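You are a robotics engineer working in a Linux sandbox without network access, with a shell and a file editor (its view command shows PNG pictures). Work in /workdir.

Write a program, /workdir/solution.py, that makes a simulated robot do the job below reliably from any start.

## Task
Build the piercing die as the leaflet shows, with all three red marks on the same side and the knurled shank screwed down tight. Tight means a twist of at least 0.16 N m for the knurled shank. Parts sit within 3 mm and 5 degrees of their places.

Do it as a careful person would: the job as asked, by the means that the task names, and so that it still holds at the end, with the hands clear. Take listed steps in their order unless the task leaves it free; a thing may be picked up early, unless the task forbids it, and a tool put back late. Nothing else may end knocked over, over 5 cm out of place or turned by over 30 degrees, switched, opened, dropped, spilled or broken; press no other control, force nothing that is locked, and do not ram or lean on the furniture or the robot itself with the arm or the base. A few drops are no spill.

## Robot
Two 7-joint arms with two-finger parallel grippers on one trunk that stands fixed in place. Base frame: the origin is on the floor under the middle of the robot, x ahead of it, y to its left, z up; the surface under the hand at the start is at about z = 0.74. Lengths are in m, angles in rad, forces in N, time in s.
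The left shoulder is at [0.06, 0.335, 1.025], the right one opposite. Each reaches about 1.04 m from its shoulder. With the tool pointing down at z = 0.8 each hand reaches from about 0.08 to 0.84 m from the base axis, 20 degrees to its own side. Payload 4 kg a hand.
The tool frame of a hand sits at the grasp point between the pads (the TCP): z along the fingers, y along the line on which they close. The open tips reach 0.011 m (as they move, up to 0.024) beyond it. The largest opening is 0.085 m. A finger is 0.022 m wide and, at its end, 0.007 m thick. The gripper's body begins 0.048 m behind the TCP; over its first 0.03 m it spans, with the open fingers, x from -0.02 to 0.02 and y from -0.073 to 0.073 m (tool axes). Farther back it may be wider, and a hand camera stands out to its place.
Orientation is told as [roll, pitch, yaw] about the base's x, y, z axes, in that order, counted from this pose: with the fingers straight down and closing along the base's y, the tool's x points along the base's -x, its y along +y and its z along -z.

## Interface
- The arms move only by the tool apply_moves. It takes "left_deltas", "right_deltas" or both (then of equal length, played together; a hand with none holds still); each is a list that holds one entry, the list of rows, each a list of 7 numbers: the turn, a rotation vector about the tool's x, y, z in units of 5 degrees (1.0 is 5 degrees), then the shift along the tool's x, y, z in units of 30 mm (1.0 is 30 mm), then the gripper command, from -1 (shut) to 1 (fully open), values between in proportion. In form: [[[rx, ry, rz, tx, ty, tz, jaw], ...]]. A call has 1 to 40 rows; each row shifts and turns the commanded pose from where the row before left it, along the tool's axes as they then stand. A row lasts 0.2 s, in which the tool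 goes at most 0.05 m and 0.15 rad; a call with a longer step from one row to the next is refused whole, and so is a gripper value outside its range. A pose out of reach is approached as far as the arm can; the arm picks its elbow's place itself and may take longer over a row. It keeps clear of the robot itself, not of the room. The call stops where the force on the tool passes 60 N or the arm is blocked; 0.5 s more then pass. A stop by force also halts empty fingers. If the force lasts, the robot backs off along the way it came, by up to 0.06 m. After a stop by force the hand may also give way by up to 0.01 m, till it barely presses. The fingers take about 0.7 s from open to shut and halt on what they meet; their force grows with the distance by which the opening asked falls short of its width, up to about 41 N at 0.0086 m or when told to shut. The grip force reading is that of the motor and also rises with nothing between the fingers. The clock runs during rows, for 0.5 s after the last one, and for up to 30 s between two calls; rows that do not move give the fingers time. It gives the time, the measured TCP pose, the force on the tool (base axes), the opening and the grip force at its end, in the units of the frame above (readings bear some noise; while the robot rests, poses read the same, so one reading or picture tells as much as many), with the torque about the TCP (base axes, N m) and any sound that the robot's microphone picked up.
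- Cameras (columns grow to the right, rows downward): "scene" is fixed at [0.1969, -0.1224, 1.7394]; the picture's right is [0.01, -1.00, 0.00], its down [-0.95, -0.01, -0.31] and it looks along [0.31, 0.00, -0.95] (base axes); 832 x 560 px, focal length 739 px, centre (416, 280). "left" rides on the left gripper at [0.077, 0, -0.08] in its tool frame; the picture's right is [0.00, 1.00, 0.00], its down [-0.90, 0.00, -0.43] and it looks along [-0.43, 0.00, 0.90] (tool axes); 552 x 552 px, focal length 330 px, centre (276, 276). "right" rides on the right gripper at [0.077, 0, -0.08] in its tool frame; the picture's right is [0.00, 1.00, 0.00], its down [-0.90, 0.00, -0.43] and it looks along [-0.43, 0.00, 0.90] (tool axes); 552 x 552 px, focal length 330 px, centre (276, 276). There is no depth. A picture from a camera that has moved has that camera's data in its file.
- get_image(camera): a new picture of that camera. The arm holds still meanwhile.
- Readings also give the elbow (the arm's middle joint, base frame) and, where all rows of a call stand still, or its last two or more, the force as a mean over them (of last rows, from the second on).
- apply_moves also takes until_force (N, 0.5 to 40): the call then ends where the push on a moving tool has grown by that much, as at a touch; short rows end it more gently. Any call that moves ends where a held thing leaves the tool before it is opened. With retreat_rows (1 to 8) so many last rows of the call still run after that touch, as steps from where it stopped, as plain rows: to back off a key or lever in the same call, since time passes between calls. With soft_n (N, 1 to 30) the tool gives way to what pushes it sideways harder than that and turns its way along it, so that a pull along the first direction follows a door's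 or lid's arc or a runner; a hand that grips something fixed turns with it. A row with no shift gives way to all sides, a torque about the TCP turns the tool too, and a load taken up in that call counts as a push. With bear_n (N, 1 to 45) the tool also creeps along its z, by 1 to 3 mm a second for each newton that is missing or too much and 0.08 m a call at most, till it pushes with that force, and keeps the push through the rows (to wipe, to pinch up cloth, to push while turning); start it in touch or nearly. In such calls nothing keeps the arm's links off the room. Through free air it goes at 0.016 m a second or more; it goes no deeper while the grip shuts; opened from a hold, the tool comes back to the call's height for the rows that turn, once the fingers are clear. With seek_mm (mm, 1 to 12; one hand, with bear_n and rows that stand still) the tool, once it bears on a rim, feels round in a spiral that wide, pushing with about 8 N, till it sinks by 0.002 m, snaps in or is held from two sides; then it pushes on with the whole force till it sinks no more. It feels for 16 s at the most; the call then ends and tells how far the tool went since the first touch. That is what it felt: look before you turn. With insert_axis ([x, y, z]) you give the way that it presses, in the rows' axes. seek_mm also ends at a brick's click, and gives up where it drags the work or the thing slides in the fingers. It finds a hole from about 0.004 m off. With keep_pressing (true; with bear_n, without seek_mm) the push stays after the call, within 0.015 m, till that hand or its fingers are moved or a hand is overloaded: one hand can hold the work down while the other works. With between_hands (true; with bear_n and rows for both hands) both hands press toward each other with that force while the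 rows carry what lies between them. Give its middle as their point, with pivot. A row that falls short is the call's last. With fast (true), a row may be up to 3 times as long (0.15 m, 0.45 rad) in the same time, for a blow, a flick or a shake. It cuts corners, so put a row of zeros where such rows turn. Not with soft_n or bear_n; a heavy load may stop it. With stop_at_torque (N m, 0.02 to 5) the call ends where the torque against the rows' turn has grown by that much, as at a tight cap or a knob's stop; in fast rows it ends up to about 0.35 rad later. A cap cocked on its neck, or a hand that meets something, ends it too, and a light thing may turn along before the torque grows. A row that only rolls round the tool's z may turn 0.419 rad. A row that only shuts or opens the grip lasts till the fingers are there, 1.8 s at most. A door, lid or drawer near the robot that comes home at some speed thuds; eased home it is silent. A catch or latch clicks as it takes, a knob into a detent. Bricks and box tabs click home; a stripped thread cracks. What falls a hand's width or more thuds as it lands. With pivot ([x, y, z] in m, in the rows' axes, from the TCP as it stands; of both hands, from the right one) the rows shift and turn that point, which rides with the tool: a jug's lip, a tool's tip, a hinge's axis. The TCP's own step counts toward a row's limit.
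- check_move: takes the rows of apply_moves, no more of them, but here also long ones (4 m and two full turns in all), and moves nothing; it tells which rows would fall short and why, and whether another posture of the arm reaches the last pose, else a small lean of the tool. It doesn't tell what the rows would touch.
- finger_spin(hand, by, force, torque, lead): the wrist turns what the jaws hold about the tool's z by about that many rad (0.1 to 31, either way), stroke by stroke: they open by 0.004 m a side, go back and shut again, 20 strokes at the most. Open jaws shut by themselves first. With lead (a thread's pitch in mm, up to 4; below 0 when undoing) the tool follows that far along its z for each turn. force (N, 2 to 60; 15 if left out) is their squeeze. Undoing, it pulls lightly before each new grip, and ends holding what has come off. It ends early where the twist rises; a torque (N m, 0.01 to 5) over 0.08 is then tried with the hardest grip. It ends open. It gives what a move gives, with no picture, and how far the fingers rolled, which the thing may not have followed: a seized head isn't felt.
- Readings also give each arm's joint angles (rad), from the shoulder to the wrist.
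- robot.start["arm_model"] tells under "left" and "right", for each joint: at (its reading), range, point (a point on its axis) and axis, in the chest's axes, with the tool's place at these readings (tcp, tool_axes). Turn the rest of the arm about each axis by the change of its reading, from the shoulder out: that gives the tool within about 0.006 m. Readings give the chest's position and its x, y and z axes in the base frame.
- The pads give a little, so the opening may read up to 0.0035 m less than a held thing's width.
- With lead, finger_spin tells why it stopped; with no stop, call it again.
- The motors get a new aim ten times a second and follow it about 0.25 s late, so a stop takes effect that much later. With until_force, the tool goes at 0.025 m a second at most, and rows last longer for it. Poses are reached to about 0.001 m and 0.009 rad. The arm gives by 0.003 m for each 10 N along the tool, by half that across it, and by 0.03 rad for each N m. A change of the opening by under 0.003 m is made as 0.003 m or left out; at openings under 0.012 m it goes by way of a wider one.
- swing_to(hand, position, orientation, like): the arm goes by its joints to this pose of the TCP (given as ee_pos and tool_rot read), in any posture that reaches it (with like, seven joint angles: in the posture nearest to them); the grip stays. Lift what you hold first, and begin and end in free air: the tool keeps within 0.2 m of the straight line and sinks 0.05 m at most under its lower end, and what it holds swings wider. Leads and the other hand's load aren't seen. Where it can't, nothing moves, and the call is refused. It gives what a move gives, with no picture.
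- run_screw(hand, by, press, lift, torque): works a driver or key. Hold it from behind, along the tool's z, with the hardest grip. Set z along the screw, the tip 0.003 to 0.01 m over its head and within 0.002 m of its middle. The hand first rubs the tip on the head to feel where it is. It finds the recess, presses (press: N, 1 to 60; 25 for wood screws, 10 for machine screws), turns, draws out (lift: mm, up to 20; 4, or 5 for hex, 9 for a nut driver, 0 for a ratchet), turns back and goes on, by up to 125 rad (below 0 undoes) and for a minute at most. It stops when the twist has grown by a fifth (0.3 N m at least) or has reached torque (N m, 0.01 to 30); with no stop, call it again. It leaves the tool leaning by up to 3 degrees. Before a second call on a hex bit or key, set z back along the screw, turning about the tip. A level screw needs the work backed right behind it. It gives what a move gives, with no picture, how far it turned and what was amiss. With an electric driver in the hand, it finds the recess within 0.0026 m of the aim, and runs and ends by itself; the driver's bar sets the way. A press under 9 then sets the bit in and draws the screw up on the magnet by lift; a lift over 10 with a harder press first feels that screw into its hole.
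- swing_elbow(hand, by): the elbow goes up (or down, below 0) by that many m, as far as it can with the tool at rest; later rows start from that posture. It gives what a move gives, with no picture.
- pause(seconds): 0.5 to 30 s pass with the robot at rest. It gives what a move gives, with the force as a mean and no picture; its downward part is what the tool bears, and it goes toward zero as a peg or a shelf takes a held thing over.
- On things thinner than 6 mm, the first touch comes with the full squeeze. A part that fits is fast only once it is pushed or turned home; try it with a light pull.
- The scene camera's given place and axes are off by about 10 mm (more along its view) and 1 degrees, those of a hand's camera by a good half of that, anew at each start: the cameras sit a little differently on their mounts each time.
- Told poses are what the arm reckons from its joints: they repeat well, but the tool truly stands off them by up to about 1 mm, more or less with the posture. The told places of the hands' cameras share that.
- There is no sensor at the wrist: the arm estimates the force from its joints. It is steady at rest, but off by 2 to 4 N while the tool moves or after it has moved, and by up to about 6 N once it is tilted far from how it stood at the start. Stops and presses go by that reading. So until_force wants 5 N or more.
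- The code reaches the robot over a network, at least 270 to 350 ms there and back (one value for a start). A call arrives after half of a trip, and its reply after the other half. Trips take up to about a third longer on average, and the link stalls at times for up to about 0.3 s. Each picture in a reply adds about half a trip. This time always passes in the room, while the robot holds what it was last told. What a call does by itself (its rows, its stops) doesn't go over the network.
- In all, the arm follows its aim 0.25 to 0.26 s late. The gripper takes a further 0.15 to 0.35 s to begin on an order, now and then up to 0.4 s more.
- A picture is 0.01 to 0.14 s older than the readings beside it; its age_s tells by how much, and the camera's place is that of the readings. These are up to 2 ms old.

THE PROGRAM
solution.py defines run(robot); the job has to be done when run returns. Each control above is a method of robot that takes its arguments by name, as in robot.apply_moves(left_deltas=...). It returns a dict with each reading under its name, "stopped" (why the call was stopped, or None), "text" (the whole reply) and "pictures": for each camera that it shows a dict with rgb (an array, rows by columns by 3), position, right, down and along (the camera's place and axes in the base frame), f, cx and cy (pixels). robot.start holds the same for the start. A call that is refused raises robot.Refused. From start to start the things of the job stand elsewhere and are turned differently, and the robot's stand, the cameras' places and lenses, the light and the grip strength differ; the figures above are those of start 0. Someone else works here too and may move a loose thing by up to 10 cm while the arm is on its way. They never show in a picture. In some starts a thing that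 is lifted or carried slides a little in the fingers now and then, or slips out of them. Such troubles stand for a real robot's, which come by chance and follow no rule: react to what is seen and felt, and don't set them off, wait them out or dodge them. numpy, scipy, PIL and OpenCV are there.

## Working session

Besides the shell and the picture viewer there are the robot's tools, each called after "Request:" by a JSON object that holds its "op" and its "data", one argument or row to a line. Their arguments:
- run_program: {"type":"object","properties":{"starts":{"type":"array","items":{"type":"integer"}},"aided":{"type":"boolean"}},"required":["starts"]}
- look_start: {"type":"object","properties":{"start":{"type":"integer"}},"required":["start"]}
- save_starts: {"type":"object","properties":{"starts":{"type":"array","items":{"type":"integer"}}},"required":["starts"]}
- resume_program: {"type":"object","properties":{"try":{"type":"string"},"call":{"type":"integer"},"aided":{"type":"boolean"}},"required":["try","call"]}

Start 0 reads:
t: 0.0
left_ee_pos: [0.5285, 0.1257, 1.0245]
left_tool_rot: [0.0, 0.0, -0.002]
left_wrist_force: [0.0, 0.0, 0.0]
left_ft_torque: [0.0, 0.0, 0.0]
left_width: 0.0852
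left_finger_force: 0.1
left_joint angles: [0.072, 0.574, -0.611, 1.244, 0.321, 1.417, 2.489]
left_elbow: [0.2859, 0.3199, 1.38]
right_ee_pos: [0.4714, -0.2724, 1.0829]
right_tool_rot: [-0.002, -0.003, -0.004]
right_wrist_force: [0.0, 0.0, 0.0]
right_ft_torque: [0.0, 0.0, 0.0]
right_width: 0.0852
right_finger_force: 0.0
right_joint angles: [-0.644, 0.534, -1.316, 1.426, 0.517, 1.567, 2.503]
right_elbow: [0.221, -0.4629, 1.3901]
chest position: [0.0, 0.0, 1.0247]
chest axes: [[1.0, -0.0002, 0.0], [0.0002, 1.0, 0.0], [0.0, 0.0, 1.0]]
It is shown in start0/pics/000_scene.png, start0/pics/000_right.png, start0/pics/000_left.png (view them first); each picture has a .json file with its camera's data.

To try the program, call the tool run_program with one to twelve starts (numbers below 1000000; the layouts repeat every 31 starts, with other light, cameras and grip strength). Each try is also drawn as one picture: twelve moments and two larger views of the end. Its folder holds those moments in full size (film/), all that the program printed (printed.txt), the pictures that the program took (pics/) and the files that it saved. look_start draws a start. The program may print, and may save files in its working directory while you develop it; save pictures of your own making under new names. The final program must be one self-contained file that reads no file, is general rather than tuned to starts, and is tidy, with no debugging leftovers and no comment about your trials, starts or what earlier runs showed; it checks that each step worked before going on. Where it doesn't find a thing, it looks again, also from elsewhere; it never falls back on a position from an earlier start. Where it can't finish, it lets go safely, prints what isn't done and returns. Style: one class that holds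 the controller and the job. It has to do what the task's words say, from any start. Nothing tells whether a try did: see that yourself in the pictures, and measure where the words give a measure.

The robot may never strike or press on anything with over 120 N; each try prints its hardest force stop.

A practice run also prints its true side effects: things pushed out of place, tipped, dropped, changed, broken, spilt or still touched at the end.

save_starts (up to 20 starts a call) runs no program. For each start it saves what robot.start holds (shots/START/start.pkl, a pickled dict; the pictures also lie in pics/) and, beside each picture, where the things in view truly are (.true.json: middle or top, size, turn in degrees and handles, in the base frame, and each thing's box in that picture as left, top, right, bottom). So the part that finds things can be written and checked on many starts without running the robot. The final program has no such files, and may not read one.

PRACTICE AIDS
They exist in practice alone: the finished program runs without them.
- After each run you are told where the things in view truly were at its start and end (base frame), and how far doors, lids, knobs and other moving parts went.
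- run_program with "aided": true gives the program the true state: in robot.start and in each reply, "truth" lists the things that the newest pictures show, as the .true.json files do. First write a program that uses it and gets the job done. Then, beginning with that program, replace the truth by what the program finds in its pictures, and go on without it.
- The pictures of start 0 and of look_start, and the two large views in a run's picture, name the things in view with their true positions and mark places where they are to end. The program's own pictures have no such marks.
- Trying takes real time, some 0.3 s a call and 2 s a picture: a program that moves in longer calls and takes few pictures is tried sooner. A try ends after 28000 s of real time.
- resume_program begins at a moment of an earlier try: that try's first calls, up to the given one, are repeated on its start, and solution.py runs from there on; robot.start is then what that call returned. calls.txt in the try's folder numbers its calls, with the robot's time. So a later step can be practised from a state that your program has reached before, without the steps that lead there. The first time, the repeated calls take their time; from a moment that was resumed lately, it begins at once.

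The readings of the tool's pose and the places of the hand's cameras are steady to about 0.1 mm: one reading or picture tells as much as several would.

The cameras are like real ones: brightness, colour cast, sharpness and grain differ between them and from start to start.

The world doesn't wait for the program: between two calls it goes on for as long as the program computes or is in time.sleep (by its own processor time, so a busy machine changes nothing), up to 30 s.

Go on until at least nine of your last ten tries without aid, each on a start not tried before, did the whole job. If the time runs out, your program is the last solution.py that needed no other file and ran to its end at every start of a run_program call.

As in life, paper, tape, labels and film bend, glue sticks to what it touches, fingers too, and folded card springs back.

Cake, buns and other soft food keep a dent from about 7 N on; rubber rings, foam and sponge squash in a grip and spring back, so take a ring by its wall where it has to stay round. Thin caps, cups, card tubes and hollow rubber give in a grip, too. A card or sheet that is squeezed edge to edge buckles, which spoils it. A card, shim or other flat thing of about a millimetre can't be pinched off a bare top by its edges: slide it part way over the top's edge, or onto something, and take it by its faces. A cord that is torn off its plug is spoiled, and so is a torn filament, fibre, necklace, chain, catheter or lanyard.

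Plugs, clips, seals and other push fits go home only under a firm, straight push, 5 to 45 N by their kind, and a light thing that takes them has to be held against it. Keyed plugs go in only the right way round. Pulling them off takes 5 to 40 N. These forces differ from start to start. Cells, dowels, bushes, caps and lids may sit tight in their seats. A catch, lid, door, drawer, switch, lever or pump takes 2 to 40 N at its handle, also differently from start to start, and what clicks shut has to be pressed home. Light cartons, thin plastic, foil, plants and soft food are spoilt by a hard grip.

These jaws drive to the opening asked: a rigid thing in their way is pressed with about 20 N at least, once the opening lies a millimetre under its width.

```bash
cd /workdir; ls -laR . | head -50; cat start0/pics/*.json; nproc; free -g
```

```text
.:
total 16
drwxr-xr-x  4 agent agent 4096 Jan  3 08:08 .
drwxr-xr-x 22 root  root  4096 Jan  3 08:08 ..
drwxr-xr-x  2 agent agent 4096 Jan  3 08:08 pics
drwxr-xr-x  3 agent agent 4096 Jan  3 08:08 start0

./pics:
total 8
drwxr-xr-x 2 agent agent 4096 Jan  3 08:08 .
drwxr-xr-x 4 agent agent 4096 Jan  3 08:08 ..

./start0:
total 12
drwxr-xr-x 3 agent agent 4096 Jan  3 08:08 .
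drwxr-xr-x 4 agent agent 4096 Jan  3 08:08 ..
drwxr-xr-x 2 agent agent 4096 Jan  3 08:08 pics

./start0/pics:
total 1576
drwxr-xr-x 2 agent agent   4096 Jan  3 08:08 .
drwxr-xr-x 3 agent agent   4096 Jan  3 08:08 ..
-rw-r--r-- 1 agent agent    197 Jan  1  1970 000_left.json
-rw-r--r-- 1 agent agent 419735 Jan  1  1970 000_left.png
-rw-r--r-- 1 agent agent    196 Jan  1  1970 000_right.json
-rw-r--r-- 1 agent agent 458905 Jan  1  1970 000_right.png
-rw-r--r-- 1 agent agent    196 Jan  1  1970 000_scene.json
-rw-r--r-- 1 agent agent 706103 Jan  1  1970 000_scene.png
{"position": [0.4514, 0.1265, 1.1037], "right": [0.0004, 1.0, -0.0004], "down": [0.9025, -0.0003, 0.4309], "along": [0.4309, -0.0006, -0.9024], "f": 330.0, "cx": 276.0, "cy": 276.0, "age_s": 0.039}{"position": [0.3939, -0.273, 1.1612], "right": [0.0033, 1.0, -0.001], "down": [0.9012, -0.0025, 0.4333], "along": [0.4333, -0.0023, -0.9012], "f": 330.0, "cx": 276.0, "cy": 276.0, "age_s": 0.035}{"position": [0.1969, -0.1224, 1.7394], "right": [0.0081, -1.0, 0.0], "down": [-0.9495, -0.0077, -0.3136], "along": [0.3136, 0.0025, -0.9495], "f": 739.1, "cx": 416.0, "cy": 280.0, "age_s": 0.077}2
               total        used        free      shared  buff/cache   available
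Mem:               3           0           3           0           0           3
Swap:              0           0           0
```

View /workdir/start0/pics/000_scene.png

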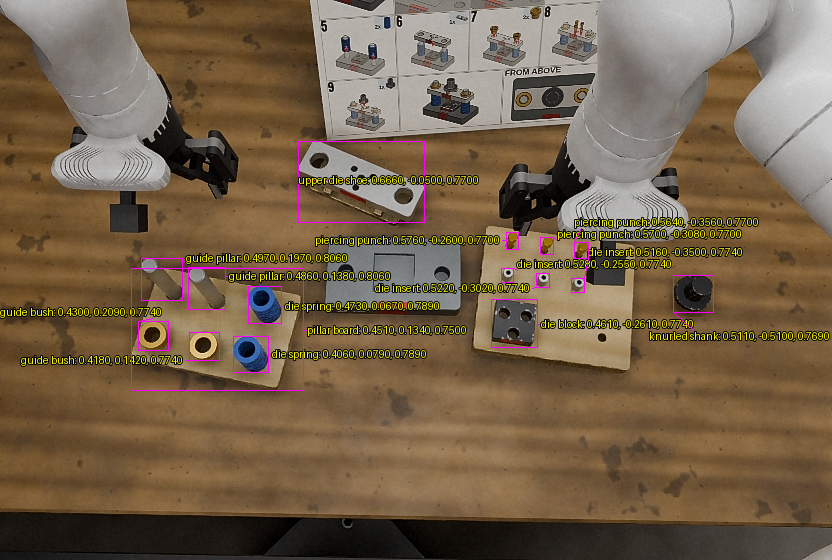

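View /workdir/start0/pics/000_right.png

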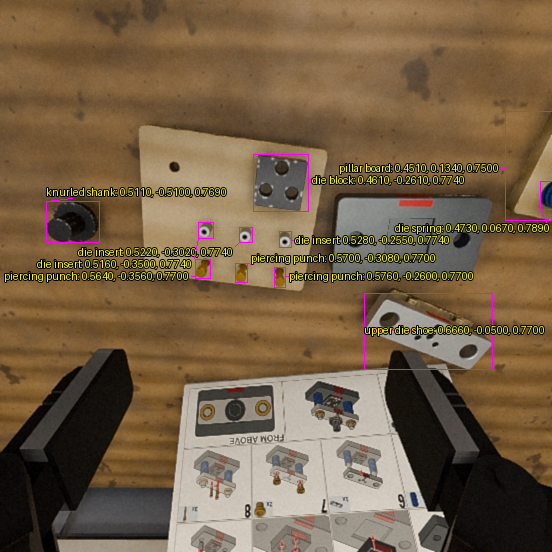

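View /workdir/start0/pics/000_left.png

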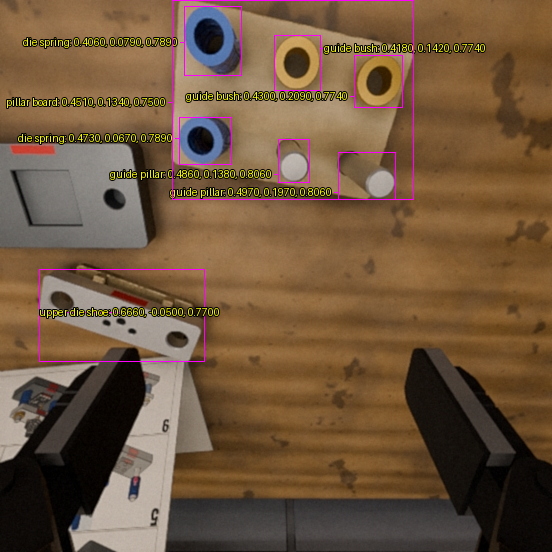

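Request:
{"op": "save_starts", "data": {
  "starts": [0,1,2,3,4,5,6,7,8,9,10,11,12,13,14,15,16,17,18,19]
}}

```text
shots/0: start.pkl, pics/000_scene.true.json, pics/000_right.true.json, pics/000_left.true.json
shots/1: start.pkl, pics/000_scene.true.json, pics/000_right.true.json, pics/000_left.true.json
shots/2: start.pkl, pics/000_scene.true.json, pics/000_right.true.json, pics/000_left.true.json
shots/3: start.pkl, pics/000_scene.true.json, pics/000_right.true.json, pics/000_left.true.json
shots/4: start.pkl, pics/000_scene.true.json, pics/000_right.true.json, pics/000_left.true.json
shots/5: start.pkl, pics/000_scene.true.json, pics/000_right.true.json, pics/000_left.true.json
shots/6: start.pkl, pics/000_scene.true.json, pics/000_right.true.json, pics/000_left.true.json
shots/7: start.pkl, pics/000_scene.true.json, pics/000_right.true.json, pics/000_left.true.json
shots/8: start.pkl, pics/000_scene.true.json, pics/000_right.true.json, pics/000_left.true.json
shots/9: start.pkl, pics/000_scene.true.json, pics/000_right.true.json, pics/000_left.true.json
shots/10: start.pkl, pics/000_scene.true.json, pics/000_right.true.json, pics/000_left.true.json
shots/11: start.pkl, pics/000_scene.true.json, pics/000_right.true.json, pics/000_left.true.json
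shots/12: start.pkl, pics/000_scene.true.json, pics/000_right.true.json, pics/000_left.true.json
shots/13: start.pkl, pics/000_scene.true.json, pics/000_right.true.json, pics/000_left.true.json
shots/14: start.pkl, pics/000_scene.true.json, pics/000_right.true.json, pics/000_left.true.json
shots/15: start.pkl, pics/000_scene.true.json, pics/000_right.true.json, pics/000_left.true.json
shots/16: start.pkl, pics/000_scene.true.json, pics/000_right.true.json, pics/000_left.true.json
shots/17: start.pkl, pics/000_scene.true.json, pics/000_right.true.json, pics/000_left.true.json
shots/18: start.pkl, pics/000_scene.true.json, pics/000_right.true.json, pics/000_left.true.json
shots/19: start.pkl, pics/000_scene.true.json, pics/000_right.true.json, pics/000_left.true.json
```

Request:
{"op": "save_starts", "data": {
  "starts": [20,21,22,23,24,25,26,27,28,29,30]
}}

```text
shots/20: start.pkl, pics/000_scene.true.json, pics/000_right.true.json, pics/000_left.true.json
shots/21: start.pkl, pics/000_scene.true.json, pics/000_right.true.json, pics/000_left.true.json
shots/22: start.pkl, pics/000_scene.true.json, pics/000_right.true.json, pics/000_left.true.json
shots/23: start.pkl, pics/000_scene.true.json, pics/000_right.true.json, pics/000_left.true.json
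shots/24: start.pkl, pics/000_scene.true.json, pics/000_right.true.json, pics/000_left.true.json
shots/25: start.pkl, pics/000_scene.true.json, pics/000_right.true.json, pics/000_left.true.json
shots/26: start.pkl, pics/000_scene.true.json, pics/000_right.true.json, pics/000_left.true.json
shots/27: start.pkl, pics/000_scene.true.json, pics/000_right.true.json, pics/000_left.true.json
shots/28: start.pkl, pics/000_scene.true.json, pics/000_right.true.json, pics/000_left.true.json
shots/29: start.pkl, pics/000_scene.true.json, pics/000_right.true.json, pics/000_left.true.json
shots/30: start.pkl, pics/000_scene.true.json, pics/000_right.true.json, pics/000_left.true.json
```

```bash
cd /workdir; ls shots/0 shots/0/pics; cat shots/0/pics/000_scene.true.json; echo; cat shots/0/pics/000_left.true.json; python3 -c "
import pickle
d=pickle.load(open('shots/0/start.pkl','rb'))
for k,v in d.items():
    if k!='pictures': print(k,repr(v))
for k,v in d['pictures'].items(): print(k,{a:(b if a!='rgb' else b.shape) for a,b in v.items()})
"; python3 -V; pip list 2>/dev/null
```

```text
shots/0:
pics
start.pkl

shots/0/pics:
000_left.json
000_left.png
000_left.true.json
000_right.json
000_right.png
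000_right.true.json
000_scene.json
000_scene.png
000_scene.true.json
{"time_s": 0.0, "things": [{"name": "guide pillar", "centre": [0.497, 0.197, 0.806], "size": [0.02, 0.02, 0.124], "yaw": -100.0, "tilt": 0, "foot_top_z": [0.744, 0.868], "box": [141, 258, 182, 300]}, {"name": "die spring", "centre": [0.473, 0.067, 0.789], "size": [0.033, 0.033, 0.058], "yaw": -100.0, "tilt": 0, "foot_top_z": [0.76, 0.818], "box": [248, 286, 281, 323]}, {"name": "guide bush", "centre": [0.43, 0.209, 0.774], "size": [0.035, 0.035, 0.028], "yaw": -100.0, "tilt": 0, "foot_top_z": [0.76, 0.788], "box": [138, 321, 168, 350]}, {"name": "guide pillar", "centre": [0.486, 0.138, 0.806], "size": [0.02, 0.02, 0.124], "yaw": -100.0, "tilt": 0, "foot_top_z": [0.744, 0.868], "box": [188, 267, 225, 309]}, {"name": "die spring", "centre": [0.406, 0.079, 0.789], "size": [0.033, 0.033, 0.058], "yaw": -100.0, "tilt": 0, "foot_top_z": [0.76, 0.818], "box": [233, 336, 268, 372]}, {"name": "guide bush", "centre": [0.418, 0.142, 0.774], "size": [0.035, 0.035, 0.028], "yaw": -100.0, "tilt": 0, "foot_top_z": [0.76, 0.788], "box": [189, 332, 219, 360]}, {"name": "die block", "centre": [0.461, -0.261, 0.774], "size": [0.054, 0.054, 0.02], "yaw": -97.0, "tilt": 0, "foot_top_z": [0.764, 0.784], "box": [491, 299, 537, 347]}, {"name": "die insert", "centre": [0.528, -0.255, 0.774], "size": [0.014, 0.014, 0.02], "yaw": -97.0, "tilt": 0, "foot_top_z": [0.764, 0.784], "box": [501, 268, 513, 282]}, {"name": "piercing punch", "centre": [0.576, -0.26, 0.77], "size": [0.013, 0.013, 0.052], "yaw": -97.0, "tilt": 0, "foot_top_z": [0.744, 0.796], "box": [506, 232, 518, 249]}, {"name": "die insert", "centre": [0.522, -0.302, 0.774], "size": [0.014, 0.014, 0.02], "yaw": -97.0, "tilt": 0, "foot_top_z": [0.764, 0.784], "box": [536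, 273, 549, 287]}, {"name": "piercing punch", "centre": [0.57, -0.308, 0.77], "size": [0.013, 0.013, 0.052], "yaw": -97.0, "tilt": 0, "foot_top_z": [0.744, 0.796], "box": [540, 237, 553, 254]}, {"name": "die insert", "centre": [0.516, -0.35, 0.774], "size": [0.014, 0.014, 0.02], "yaw": -97.0, "tilt": 0, "foot_top_z": [0.764, 0.784], "box": [571, 278, 584, 292]}, {"name": "piercing punch", "centre": [0.564, -0.356, 0.77], "size": [0.013, 0.013, 0.052], "yaw": -97.0, "tilt": 0, "foot_top_z": [0.744, 0.796], "box": [574, 242, 588, 258]}, {"name": "upper die shoe", "centre": [0.666, -0.05, 0.77], "size": [0.176, 0.054, 0.02], "yaw": -113.0, "tilt": 0, "foot_top_z": [0.76, 0.78], "box": [298, 141, 424, 222]}, {"name": "knurled shank", "centre": [0.511, -0.51, 0.769], "size": [0.05, 0.05, 0.058], "yaw": 22.0, "tilt": 0, "foot_top_z": [0.74, 0.798], "box": [673, 275, 713, 312]}, {"name": "pillar board", "centre": [0.451, 0.134, 0.75], "size": [0.2, 0.13, 0.02], "yaw": -100.0, "tilt": 0, "foot_top_z": [0.74, 0.76], "box": [131, 268, 303, 390]}]}
{"time_s": 0.0, "things": [{"name": "guide pillar", "centre": [0.497, 0.197, 0.806], "size": [0.02, 0.02, 0.124], "yaw": -100.0, "tilt": 0, "foot_top_z": [0.744, 0.868], "box": [338, 152, 395, 199]}, {"name": "die spring", "centre": [0.473, 0.067, 0.789], "size": [0.033, 0.033, 0.058], "yaw": -100.0, "tilt": 0, "foot_top_z": [0.76, 0.818], "box": [179, 117, 231, 164]}, {"name": "guide bush", "centre": [0.43, 0.209, 0.774], "size": [0.035, 0.035, 0.028], "yaw": -100.0, "tilt": 0, "foot_top_z": [0.76, 0.788], "box": [354, 55, 402, 107]}, {"name": "guide pillar", "centre": [0.486, 0.138, 0.806], "size": [0.02, 0.02, 0.124], "yaw": -100.0, "tilt": 0, "foot_top_z": [0.744, 0.868], "box": [278, 139, 309, 182]}, {"name": "die spring", "centre":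 [0.406, 0.079, 0.789], "size": [0.033, 0.033, 0.058], "yaw": -100.0, "tilt": 0, "foot_top_z": [0.76, 0.818], "box": [184, 6, 241, 75]}, {"name": "guide bush", "centre": [0.418, 0.142, 0.774], "size": [0.035, 0.035, 0.028], "yaw": -100.0, "tilt": 0, "foot_top_z": [0.76, 0.788], "box": [274, 35, 320, 90]}, {"name": "die block", "centre": [0.461, -0.261, 0.774], "size": [0.054, 0.054, 0.02], "yaw": -97.0, "tilt": 0, "foot_top_z": [0.764, 0.784]}, {"name": "die insert", "centre": [0.528, -0.255, 0.774], "size": [0.014, 0.014, 0.02], "yaw": -97.0, "tilt": 0, "foot_top_z": [0.764, 0.784]}, {"name": "piercing punch", "centre": [0.576, -0.26, 0.77], "size": [0.013, 0.013, 0.052], "yaw": -97.0, "tilt": 0, "foot_top_z": [0.744, 0.796]}, {"name": "die insert", "centre": [0.522, -0.302, 0.774], "size": [0.014, 0.014, 0.02], "yaw": -97.0, "tilt": 0, "foot_top_z": [0.764, 0.784]}, {"name": "piercing punch", "centre": [0.57, -0.308, 0.77], "size": [0.013, 0.013, 0.052], "yaw": -97.0, "tilt": 0, "foot_top_z": [0.744, 0.796]}, {"name": "die insert", "centre": [0.516, -0.35, 0.774], "size": [0.014, 0.014, 0.02], "yaw": -97.0, "tilt": 0, "foot_top_z": [0.764, 0.784]}, {"name": "piercing punch", "centre": [0.564, -0.356, 0.77], "size": [0.013, 0.013, 0.052], "yaw": -97.0, "tilt": 0, "foot_top_z": [0.744, 0.796]}, {"name": "upper die shoe", "centre": [0.666, -0.05, 0.77], "size": [0.176, 0.054, 0.02], "yaw": -113.0, "tilt": 0, "foot_top_z": [0.76, 0.78], "box": [39, 269, 204, 361]}, {"name": "knurled shank", "centre": [0.511, -0.51, 0.769], "size": [0.05, 0.05, 0.058], "yaw": 22.0, "tilt": 0, "foot_top_z": [0.74, 0.798]}, {"name": "pillar board", "centre": [0.451, 0.134, 0.75], "size": [0.2, 0.13, 0.02], "yaw": -100.0, "tilt": 0, "foot_top_z": [0.74, 0.76], "box": [172, 0, 413, 199]}]}stopped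 None
text 't: 0.0\nleft_ee_pos: [0.5285, 0.1257, 1.0245]\nleft_tool_rot: [0.0, 0.0, -0.002]\nleft_wrist_force: [0.0, 0.0, 0.0]\nleft_ft_torque: [0.0, 0.0, 0.0]\nleft_width: 0.0852\nleft_finger_force: 0.1\nleft_joint angles: [0.072, 0.574, -0.611, 1.244, 0.321, 1.417, 2.489]\nleft_elbow: [0.2859, 0.3199, 1.38]\nright_ee_pos: [0.4714, -0.2724, 1.0829]\nright_tool_rot: [-0.002, -0.003, -0.004]\nright_wrist_force: [0.0, 0.0, 0.0]\nright_ft_torque: [0.0, 0.0, 0.0]\nright_width: 0.0852\nright_finger_force: 0.0\nright_joint angles: [-0.644, 0.534, -1.316, 1.426, 0.517, 1.567, 2.503]\nright_elbow: [0.221, -0.4629, 1.3901]\nchest position: [0.0, 0.0, 1.0247]\nchest axes: [[1.0, -0.0002, 0.0], [0.0002, 1.0, 0.0], [0.0, 0.0, 1.0]]'
t 0.0
left_ee_pos [0.5285, 0.1257, 1.0245]
left_tool_rot [0.0, 0.0, -0.002]
left_wrist_force [0.0, 0.0, 0.0]
left_ft_torque [0.0, 0.0, 0.0]
left_width 0.0852
left_finger_force 0.1
left_joint angles [0.072, 0.574, -0.611, 1.244, 0.321, 1.417, 2.489]
left_elbow [0.2859, 0.3199, 1.38]
right_ee_pos [0.4714, -0.2724, 1.0829]
right_tool_rot [-0.002, -0.003, -0.004]
right_wrist_force [0.0, 0.0, 0.0]
right_ft_torque [0.0, 0.0, 0.0]
right_width 0.0852
right_finger_force 0.0
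right_joint angles [-0.644, 0.534, -1.316, 1.426, 0.517, 1.567, 2.503]
right_elbow [0.221, -0.4629, 1.3901]
chest position [0.0, 0.0, 1.0247]
chest axes [[1.0, -0.0002, 0.0], [0.0002, 1.0, 0.0], [0.0, 0.0, 1.0]]
arm_model {'left': {'at': [0.07243, 0.57474, -0.61069, 1.24407, 0.32079, 1.41756, 2.48832], 'range': [[-3.05433, 3.05433], [-2.19911, 2.19911], [-3.05433, 3.05433], [0.03491, 2.53073], [-3.05433, 3.05433], [-2.04204, 2.04204], [-3.05433, 3.05433]], 'point': [[0.06, 0.33, -0.1284], [0.0604, 0.3354, 0.0], [0.1749, 0.3334, 0.1766], [0.2856, 0.3202, 0.3551], [0.4456, 0.1899, 0.3253], [0.5286, 0.126, 0.3092], [0.5285, 0.1258, 0.1417]], 'axis': [[0.0, 0.0, -1.0], [0.0723, 0.9974, 0.0], [0.5422, -0.0393, 0.8393], [0.5393, 0.7823, -0.3117], [0.7843, -0.6014, -0.1525], [0.6085, 0.7936, -0.0001], [0.0001, -0.0001, -1.0]], 'slides': [False, False, False, False, False, False, False], 'tcp': [0.5285, 0.1258, -0.0003], 'tool_axes': [[-1.0, 0.0008, -0.0001], [0.0008, 1.0, -0.0001], [0.0001, -0.0001, -1.0]]}, 'right': {'at': [-0.64385, 0.53355, -1.31633, 1.42628, 0.51697, 1.56661, 2.50298], 'range': [[-3.05433, 3.05433], [-2.19911, 2.19911], [-3.05433, 3.05433], [0.03491, 2.53073], [-3.05433, 3.05433], [-2.04204, 2.04204], [-3.05433, 3.05433]], 'point': [[0.06, -0.33, -0.1284], [0.0568, -0.3343, 0.0], [0.1385, -0.4036, 0.1811], [0.2208, -0.4634, 0.3654], [0.3853, -0.3353, 0.368], [0.4705, -0.2723, 0.3677], [0.4709, -0.2723, 0.2002]], 'axis': [[0.0, 0.0, 1.0], [0.6003, 0.7998, 0.0], [-0.4068, 0.3053, -0.861], [-0.5152, 0.7016, 0.4922], [-0.8051, -0.5932, 0.0027], [-0.5932, 0.8051, -0.0024], [-0.0027, 0.001, 1.0]], 'slides': [False, False, False, False, False, False, False], 'tcp': [0.4712, -0.2725, 0.0582], 'tool_axes': [[-1.0, 0.0036, -0.0027], [0.0036, 1.0, -0.001], [0.0027, -0.001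, -1.0]]}}
scene {'position': array([ 0.1969, -0.1224,  1.7394]), 'right': array([ 0.0081, -1.    ,  0.    ]), 'down': array([-0.9495, -0.0077, -0.3136]), 'along': array([ 0.3136,  0.0025, -0.9495]), 'f': 739.1, 'cx': 416.0, 'cy': 280.0, 'age_s': 0.077, 'rgb': (560, 832, 3)}
right {'position': array([ 0.3939, -0.273 ,  1.1612]), 'right': array([ 0.0033,  1.    , -0.001 ]), 'down': array([ 0.9012, -0.0025,  0.4333]), 'along': array([ 0.4333, -0.0023, -0.9012]), 'f': 330.0, 'cx': 276.0, 'cy': 276.0, 'age_s': 0.035, 'rgb': (552, 552, 3)}
left {'position': array([0.4514, 0.1265, 1.1037]), 'right': array([ 4.e-04,  1.e+00, -4.e-04]), 'down': array([ 9.025e-01, -3.000e-04,  4.309e-01]), 'along': array([ 4.309e-01, -6.000e-04, -9.024e-01]), 'f': 330.0, 'cx': 276.0, 'cy': 276.0, 'age_s': 0.039, 'rgb': (552, 552, 3)}
Python 3.13.15
```

```bash
cd /workdir; mkdir -p dev; cat > dev/mont.py <<'E'
import pickle,numpy as np,cv2,sys
ims=[]
for s in range(31):
    d=pickle.load(open(f'shots/{s}/start.pkl','rb'))
    im=d['pictures']['scene']['rgb'][...,::-1].copy()
    cv2.putText(im,str(s),(10,540),0,1.2,(0,255,255),2)
    ims.append(im)
ims+= [ims[0]*0]*5
for k in range(6):
    a=ims[k*6:k*6+6]
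    cv2.imwrite(f'dev/m{k}.png',np.vstack([np.hstack(a[i:i+2]) for i in (0,2,4)]))
E
python3 dev/mont.py; python3 -c "
import cv2,scipy,numpy;print(cv2.__version__,scipy.__version__,numpy.__version__)"
```

```text
4.12.0 1.16.1 2.3.5
```

View /workdir/dev/m0.png

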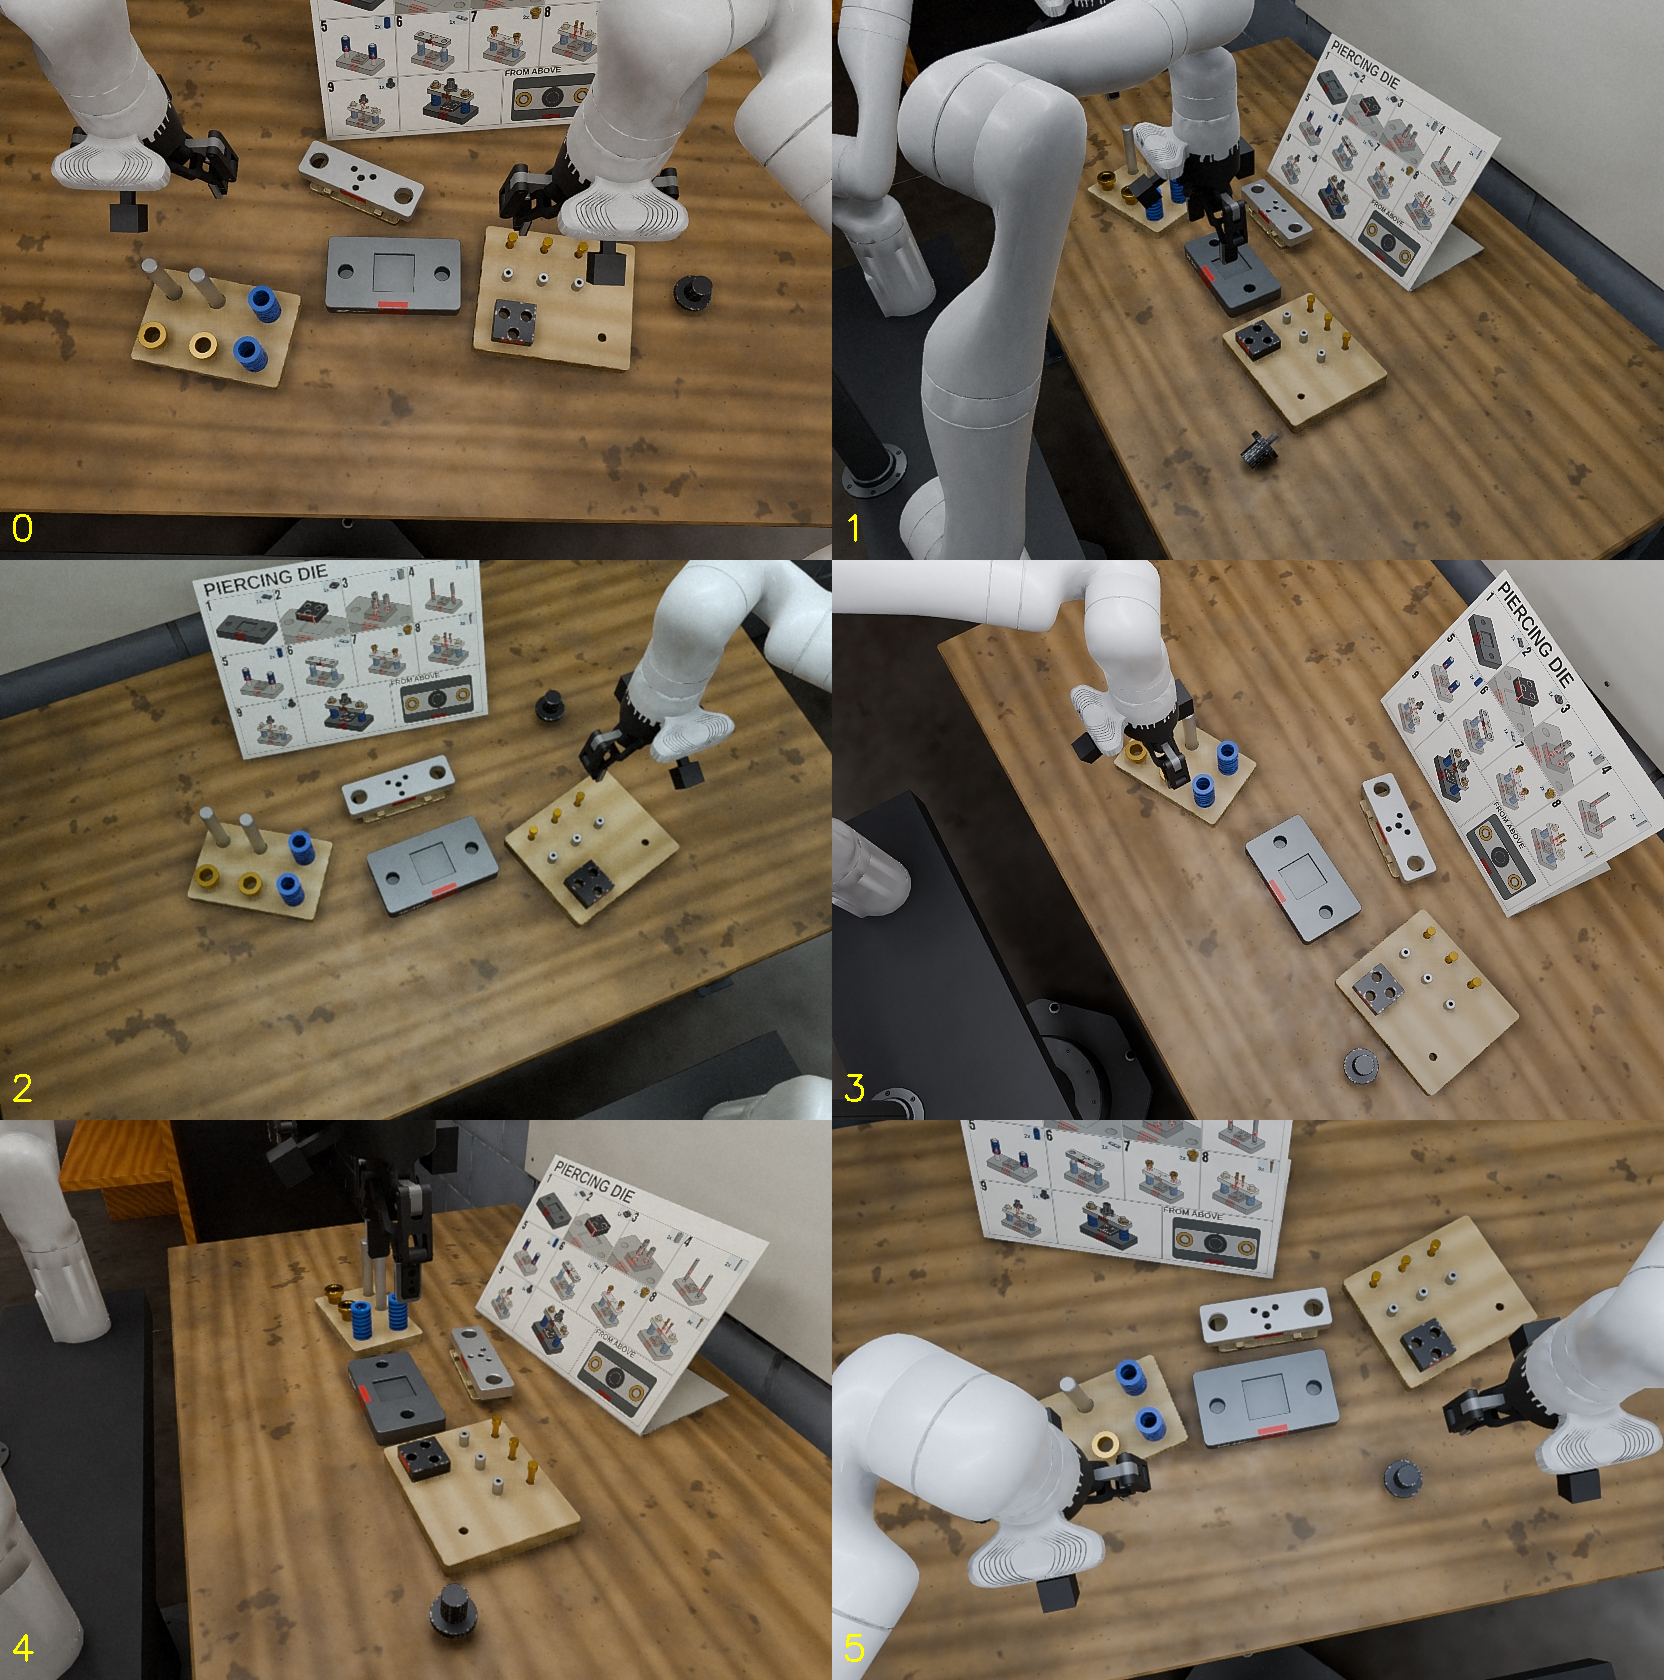

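View /workdir/dev/m1.png

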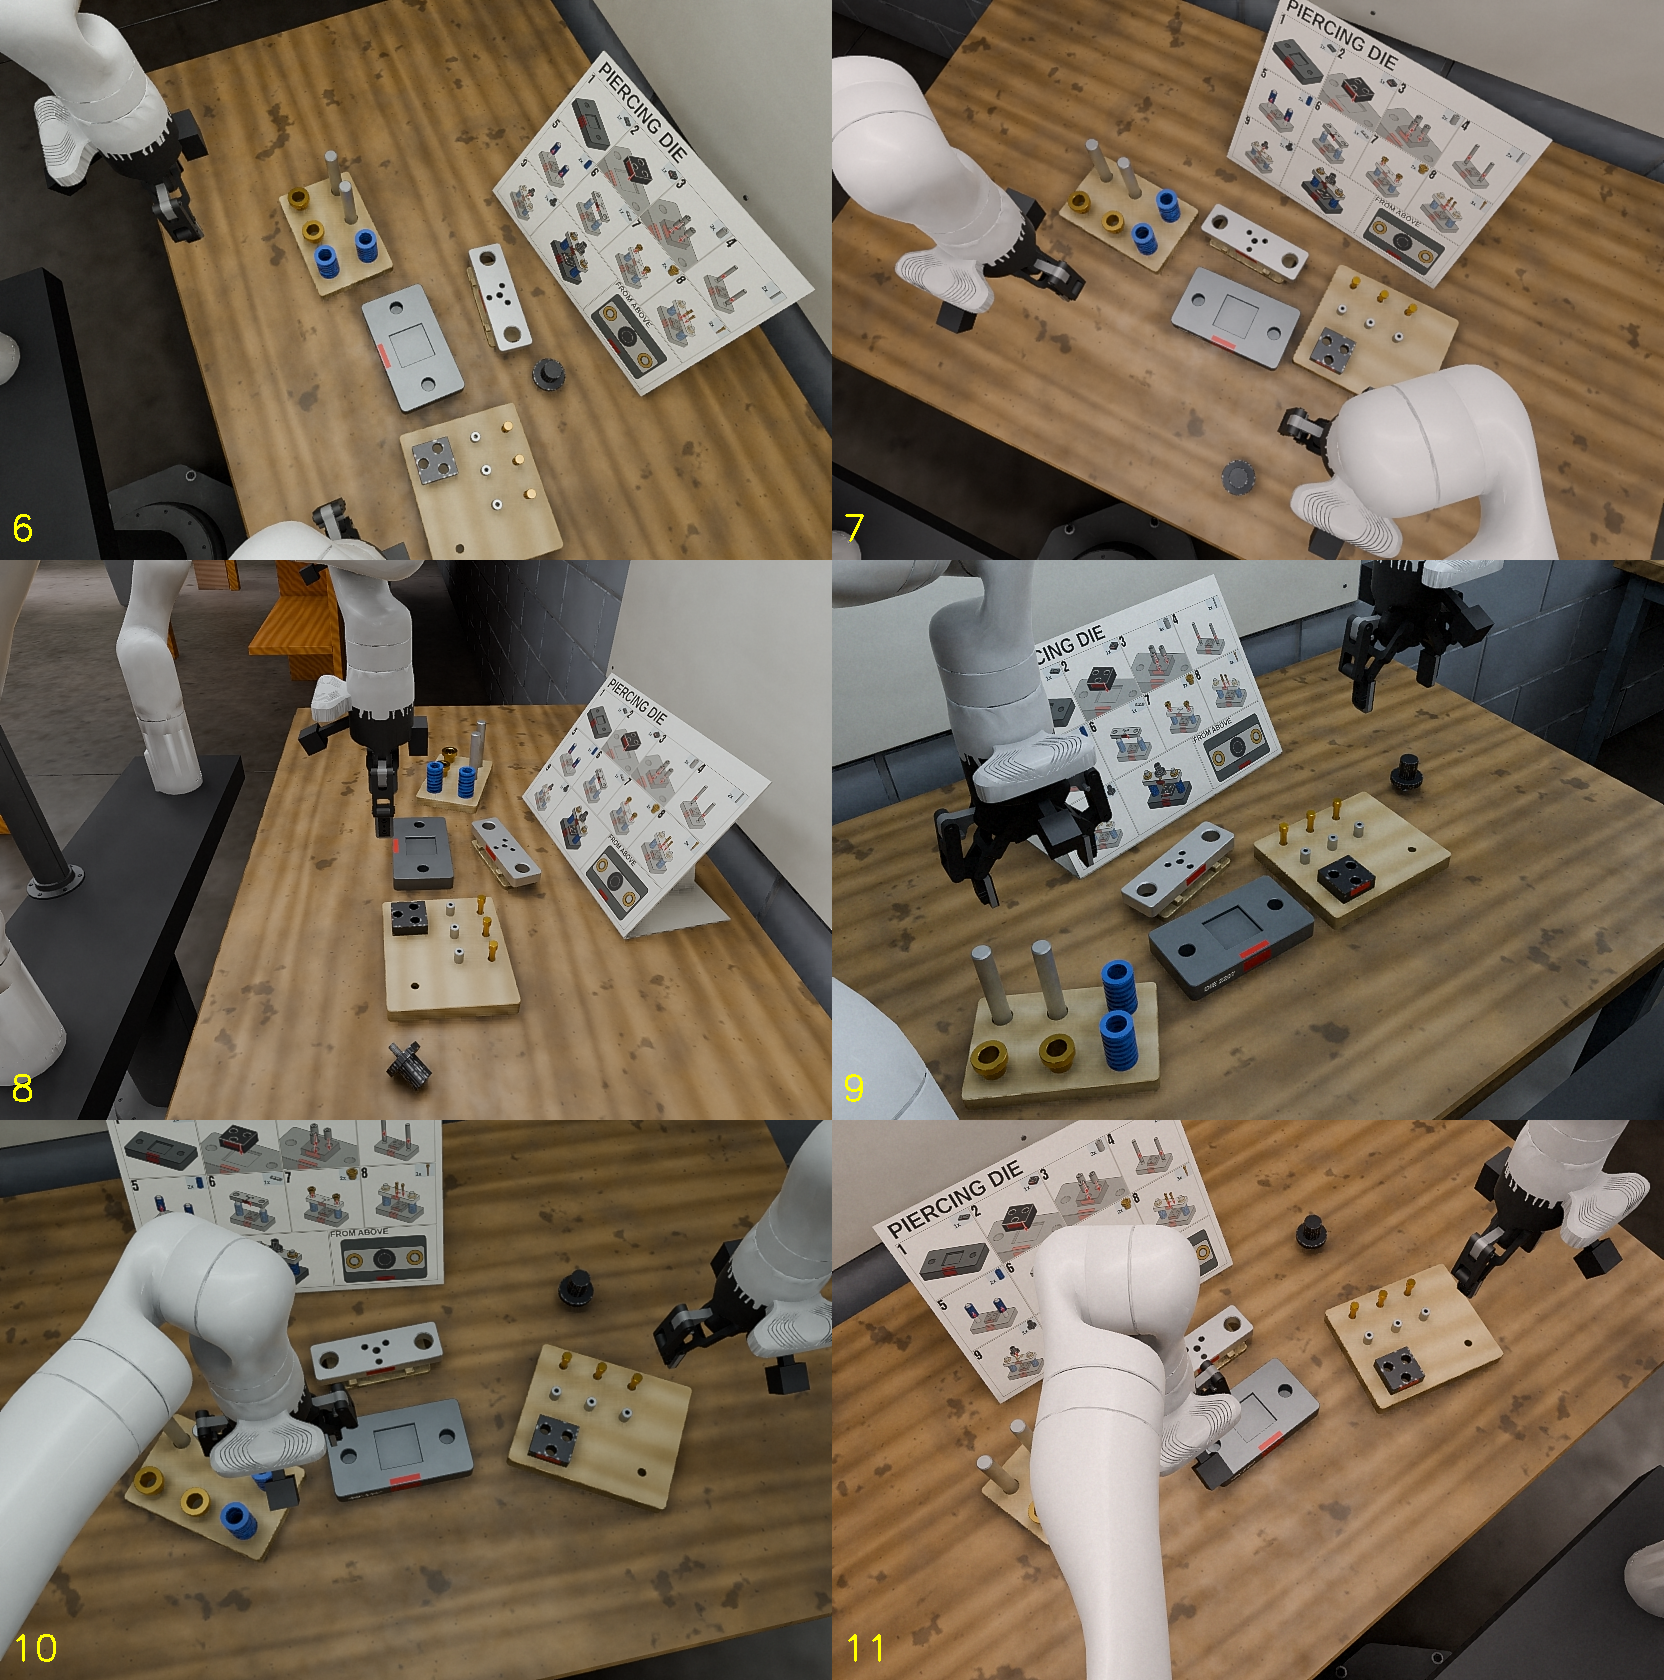

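```bash
cd /workdir; cat > dev/tr.py <<'E'
import json,pickle
for s in range(31):
    th={}
    for c in ('scene','left','right'):
        for t in json.load(open(f'shots/{s}/pics/000_{c}.true.json'))['things']:
            th.setdefault(t['name'],{})[tuple(t['centre'])]=t
    d=pickle.load(open(f'shots/{s}/start.pkl','rb'))
    o=f'{s:2d} '
    for n in ('knurled shank','die block','upper die shoe','pillar board'):
        for t in th.get(n,{}).values(): o+=f"{n[-5:]} {t['centre']} y{t['yaw']:.0f} t{t['tilt']} | "
    print(o,[k for k in th if k not in ('knurled shank','die block','upper die shoe','pillar board','guide pillar','die spring','guide bush','die insert','piercing punch')], d['chest position'][2])
    if s in(0,1,2,3):print({k:[t['size'] for t in v.values()][0] for k,v in th.items()})
E
python3 dev/tr.py
```

```text
 0 shank [0.511, -0.51, 0.769] y22 t0 | block [0.461, -0.261, 0.774] y-97 t0 |  shoe [0.666, -0.05, 0.77] y-113 t0 | board [0.451, 0.134, 0.75] y-100 t0 |  [] 1.0247
{'guide pillar': [0.02, 0.02, 0.124], 'die spring': [0.033, 0.033, 0.058], 'guide bush': [0.035, 0.035, 0.028], 'die block': [0.054, 0.054, 0.02], 'die insert': [0.014, 0.014, 0.02], 'piercing punch': [0.013, 0.013, 0.052], 'upper die shoe': [0.176, 0.054, 0.02], 'knurled shank': [0.05, 0.05, 0.058], 'pillar board': [0.2, 0.13, 0.02]}
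 1 shank [0.442, -0.25, 0.762] y124 t109 | block [0.533, -0.08, 0.774] y-87 t0 |  shoe [0.72, 0.183, 0.77] y-88 t0 | board [0.529, 0.367, 0.75] y-69 t0 |  [] 1.0249
{'guide pillar': [0.02, 0.02, 0.124], 'die spring': [0.033, 0.033, 0.058], 'guide bush': [0.035, 0.035, 0.028], 'die block': [0.054, 0.054, 0.02], 'die insert': [0.014, 0.014, 0.02], 'piercing punch': [0.013, 0.013, 0.052], 'upper die shoe': [0.176, 0.054, 0.02], 'knurled shank': [0.05, 0.05, 0.058], 'pillar board': [0.2, 0.13, 0.02]}
 2 shank [0.765, -0.392, 0.769] y-11 t0 | block [0.456, -0.304, 0.774] y-75 t0 |  shoe [0.721, -0.1, 0.77] y-93 t0 |  ['punch board'] 1.0248
{'guide pillar': [0.02, 0.02, 0.124], 'die spring': [0.033, 0.033, 0.058], 'guide bush': [0.035, 0.035, 0.028], 'die block': [0.054, 0.054, 0.02], 'die insert': [0.014, 0.014, 0.02], 'piercing punch': [0.013, 0.013, 0.052], 'upper die shoe': [0.176, 0.054, 0.02], 'knurled shank': [0.05, 0.05, 0.058], 'punch board': [0.21, 0.18, 0.024]}
 3 shank [0.55, -0.281, 0.769] y-85 t0 | block [0.631, -0.204, 0.774] y-83 t0 |  shoe [0.801, -0.01, 0.77] y-101 t0 | board [0.571, 0.264, 0.75] y-64 t0 |  [] 1.0248
{'guide pillar': [0.02, 0.02, 0.124], 'die spring': [0.033, 0.033, 0.058], 'guide bush': [0.035, 0.035, 0.028], 'die block': [0.054, 0.054, 0.02], 'die insert': [0.014, 0.014, 0.02], 'piercing punch': [0.013, 0.013, 0.052], 'upper die shoe': [0.176, 0.054, 0.02], 'knurled shank': [0.05, 0.05, 0.058], 'pillar board': [0.2, 0.13, 0.02]}
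 4 shank [0.476, -0.439, 0.769] y-115 t0 | block [0.519, -0.218, 0.774] y-86 t0 |  shoe [0.682, -0.026, 0.77] y-96 t0 | board [0.55, 0.187, 0.75] y-82 t0 |  [] 1.0247
 5 shank [0.437, -0.255, 0.769] y54 t0 | block [0.607, -0.329, 0.774] y-72 t0 |  shoe [0.69, -0.122, 0.77] y-92 t0 | board [0.586, 0.123, 0.75] y-77 t0 |  [] 1.0248
 6 shank [0.857, -0.021, 0.769] y-104 t0 | block [0.645, -0.073, 0.774] y-96 t0 |  shoe [0.838, 0.12, 0.77] y-98 t0 |  ['punch board'] 1.0248
 7 shank [0.412, -0.155, 0.769] y126 t0 | block [0.641, -0.21, 0.774] y-93 t0 |  shoe [0.754, -0.026, 0.77] y-96 t0 | board [0.721, 0.191, 0.75] y-97 t0 |  [] 1.0248
 8 shank [0.542, -0.378, 0.763] y-114 t110 | block [0.552, -0.143, 0.774] y-88 t0 |  shoe [0.729, 0.028, 0.77] y-73 t0 |  ['punch board'] 1.0247
 9 shank [0.635, -0.452, 0.769] y81 t0 | block [0.508, -0.215, 0.774] y-90 t0 |  shoe [0.658, -0.055, 0.77] y-72 t0 | board [0.508, 0.186, 0.75] y-119 t0 |  [] 1.0246
10 shank [0.76, -0.297, 0.769] y-176 t0 | block [0.543, -0.2, 0.774] y-121 t0 |  shoe [0.717, 0.002, 0.77] y-89 t0 |  ['punch board'] 1.0248
11 shank [0.764, -0.327, 0.769] y-170 t0 | block [0.497, -0.263, 0.774] y-104 t0 |  shoe [0.71, -0.056, 0.77] y-90 t0 |  ['lower die shoe'] 1.0249
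12 shank [0.443, -0.209, 0.769] y-99 t0 | block [0.571, -0.191, 0.774] y-86 t0 |  shoe [0.721, 0.02, 0.77] y-81 t0 | board [0.502, 0.266, 0.75] y-57 t0 |  [] 1.0248
13 shank [0.79, -0.28, 0.769] y175 t0 | block [0.541, -0.257, 0.774] y-84 t0 |  shoe [0.765, -0.068, 0.77] y-100 t0 |  ['punch board'] 1.0248
14 shank [0.497, -0.443, 0.762] y-95 t109 | block [0.604, -0.235, 0.774] y-99 t0 |  shoe [0.748, -0.048, 0.77] y-88 t0 | board [0.556, 0.204, 0.75] y-126 t0 |  [] 1.0249
15 shank [0.74, -0.242, 0.769] y80 t0 | block [0.506, -0.17, 0.774] y-96 t0 |  shoe [0.745, -0.068, 0.77] y-98 t0 | board [0.512, 0.247, 0.75] y-69 t0 |  [] 1.0249
16 shank [0.407, -0.082, 0.769] y-45 t0 | block [0.542, -0.144, 0.774] y-83 t0 |  shoe [0.66, 0.08, 0.77] y-95 t0 | board [0.576, 0.309, 0.75] y-71 t0 |  [] 1.0248
17 shank [0.563, -0.282, 0.769] y-142 t0 | block [0.664, -0.168, 0.774] y-89 t0 |  shoe [0.797, 0.014, 0.77] y-88 t0 |  ['punch board'] 1.0249
18 shank [0.346, -0.253, 0.769] y-63 t0 | block [0.538, -0.22, 0.774] y-88 t0 |  shoe [0.69, 0.057, 0.77] y-71 t0 |  ['punch board'] 1.0249
19 shank [0.453, -0.053, 0.769] y99 t0 | block [0.587, -0.081, 0.774] y-104 t0 |  shoe [0.649, 0.124, 0.77] y-83 t0 | board [0.557, 0.375, 0.75] y-77 t0 |  [] 1.0247
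20 shank [0.476, -0.045, 0.769] y-85 t0 | block [0.573, -0.186, 0.774] y-83 t0 |  shoe [0.694, 0.06, 0.77] y-85 t0 | board [0.469, 0.234, 0.75] y-126 t0 |  [] 1.0248
21 shank [0.507, -0.086, 0.769] y-74 t0 | block [0.616, -0.232, 0.774] y-101 t0 |  shoe [0.741, 0.064, 0.77] y-97 t0 | board [0.582, 0.171, 0.75] y-102 t0 |  [] 1.025
22 shank [0.509, -0.247, 0.769] y-27 t0 | block [0.63, -0.224, 0.774] y-101 t0 |  shoe [0.743, -0.022, 0.77] y-86 t0 |  ['punch board'] 1.025
23 shank [0.483, -0.121, 0.764] y50 t41 | block [0.573, -0.084, 0.774] y-118 t0 |  shoe [0.686, 0.14, 0.77] y-95 t0 | board [0.503, 0.33, 0.75] y-60 t0 |  [] 1.0249
24 shank [0.657, -0.253, 0.769] y99 t0 | block [0.382, -0.292, 0.774] y-55 t0 |  shoe [0.662, -0.02, 0.77] y-111 t0 |  ['punch board'] 1.0247
25 shank [0.479, -0.25, 0.769] y125 t0 | block [0.672, -0.264, 0.774] y-92 t0 |  shoe [0.851, -0.028, 0.77] y-87 t0 |  ['punch board'] 1.025
26 shank [0.768, -0.335, 0.769] y-59 t0 | block [0.546, -0.264, 0.774] y-102 t0 |  shoe [0.699, -0.03, 0.77] y-86 t0 | board [0.525, 0.209, 0.75] y-117 t0 |  [] 1.0248
27 shank [0.479, -0.296, 0.769] y56 t0 | block [0.677, -0.271, 0.774] y-110 t0 |  shoe [0.75, -0.038, 0.77] y-83 t0 | board [0.53, 0.132, 0.75] y-114 t0 |  [] 1.0247
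28 shank [0.65, -0.288, 0.769] y24 t0 | block [0.59, -0.067, 0.774] y-91 t0 |  shoe [0.755, 0.219, 0.77] y-82 t0 | board [0.533, 0.324, 0.75] y-91 t0 |  [] 1.0246
29 shank [0.553, -0.336, 0.769] y-78 t0 | block [0.655, -0.262, 0.774] y-87 t0 |  shoe [0.781, -0.097, 0.77] y-85 t0 | board [0.642, 0.168, 0.75] y-92 t0 |  [] 1.0247
30 shank [0.52, -0.377, 0.762] y92 t109 | block [0.652, -0.272, 0.774] y-105 t0 |  shoe [0.831, -0.085, 0.77] y-101 t0 |  ['punch board'] 1.025
```

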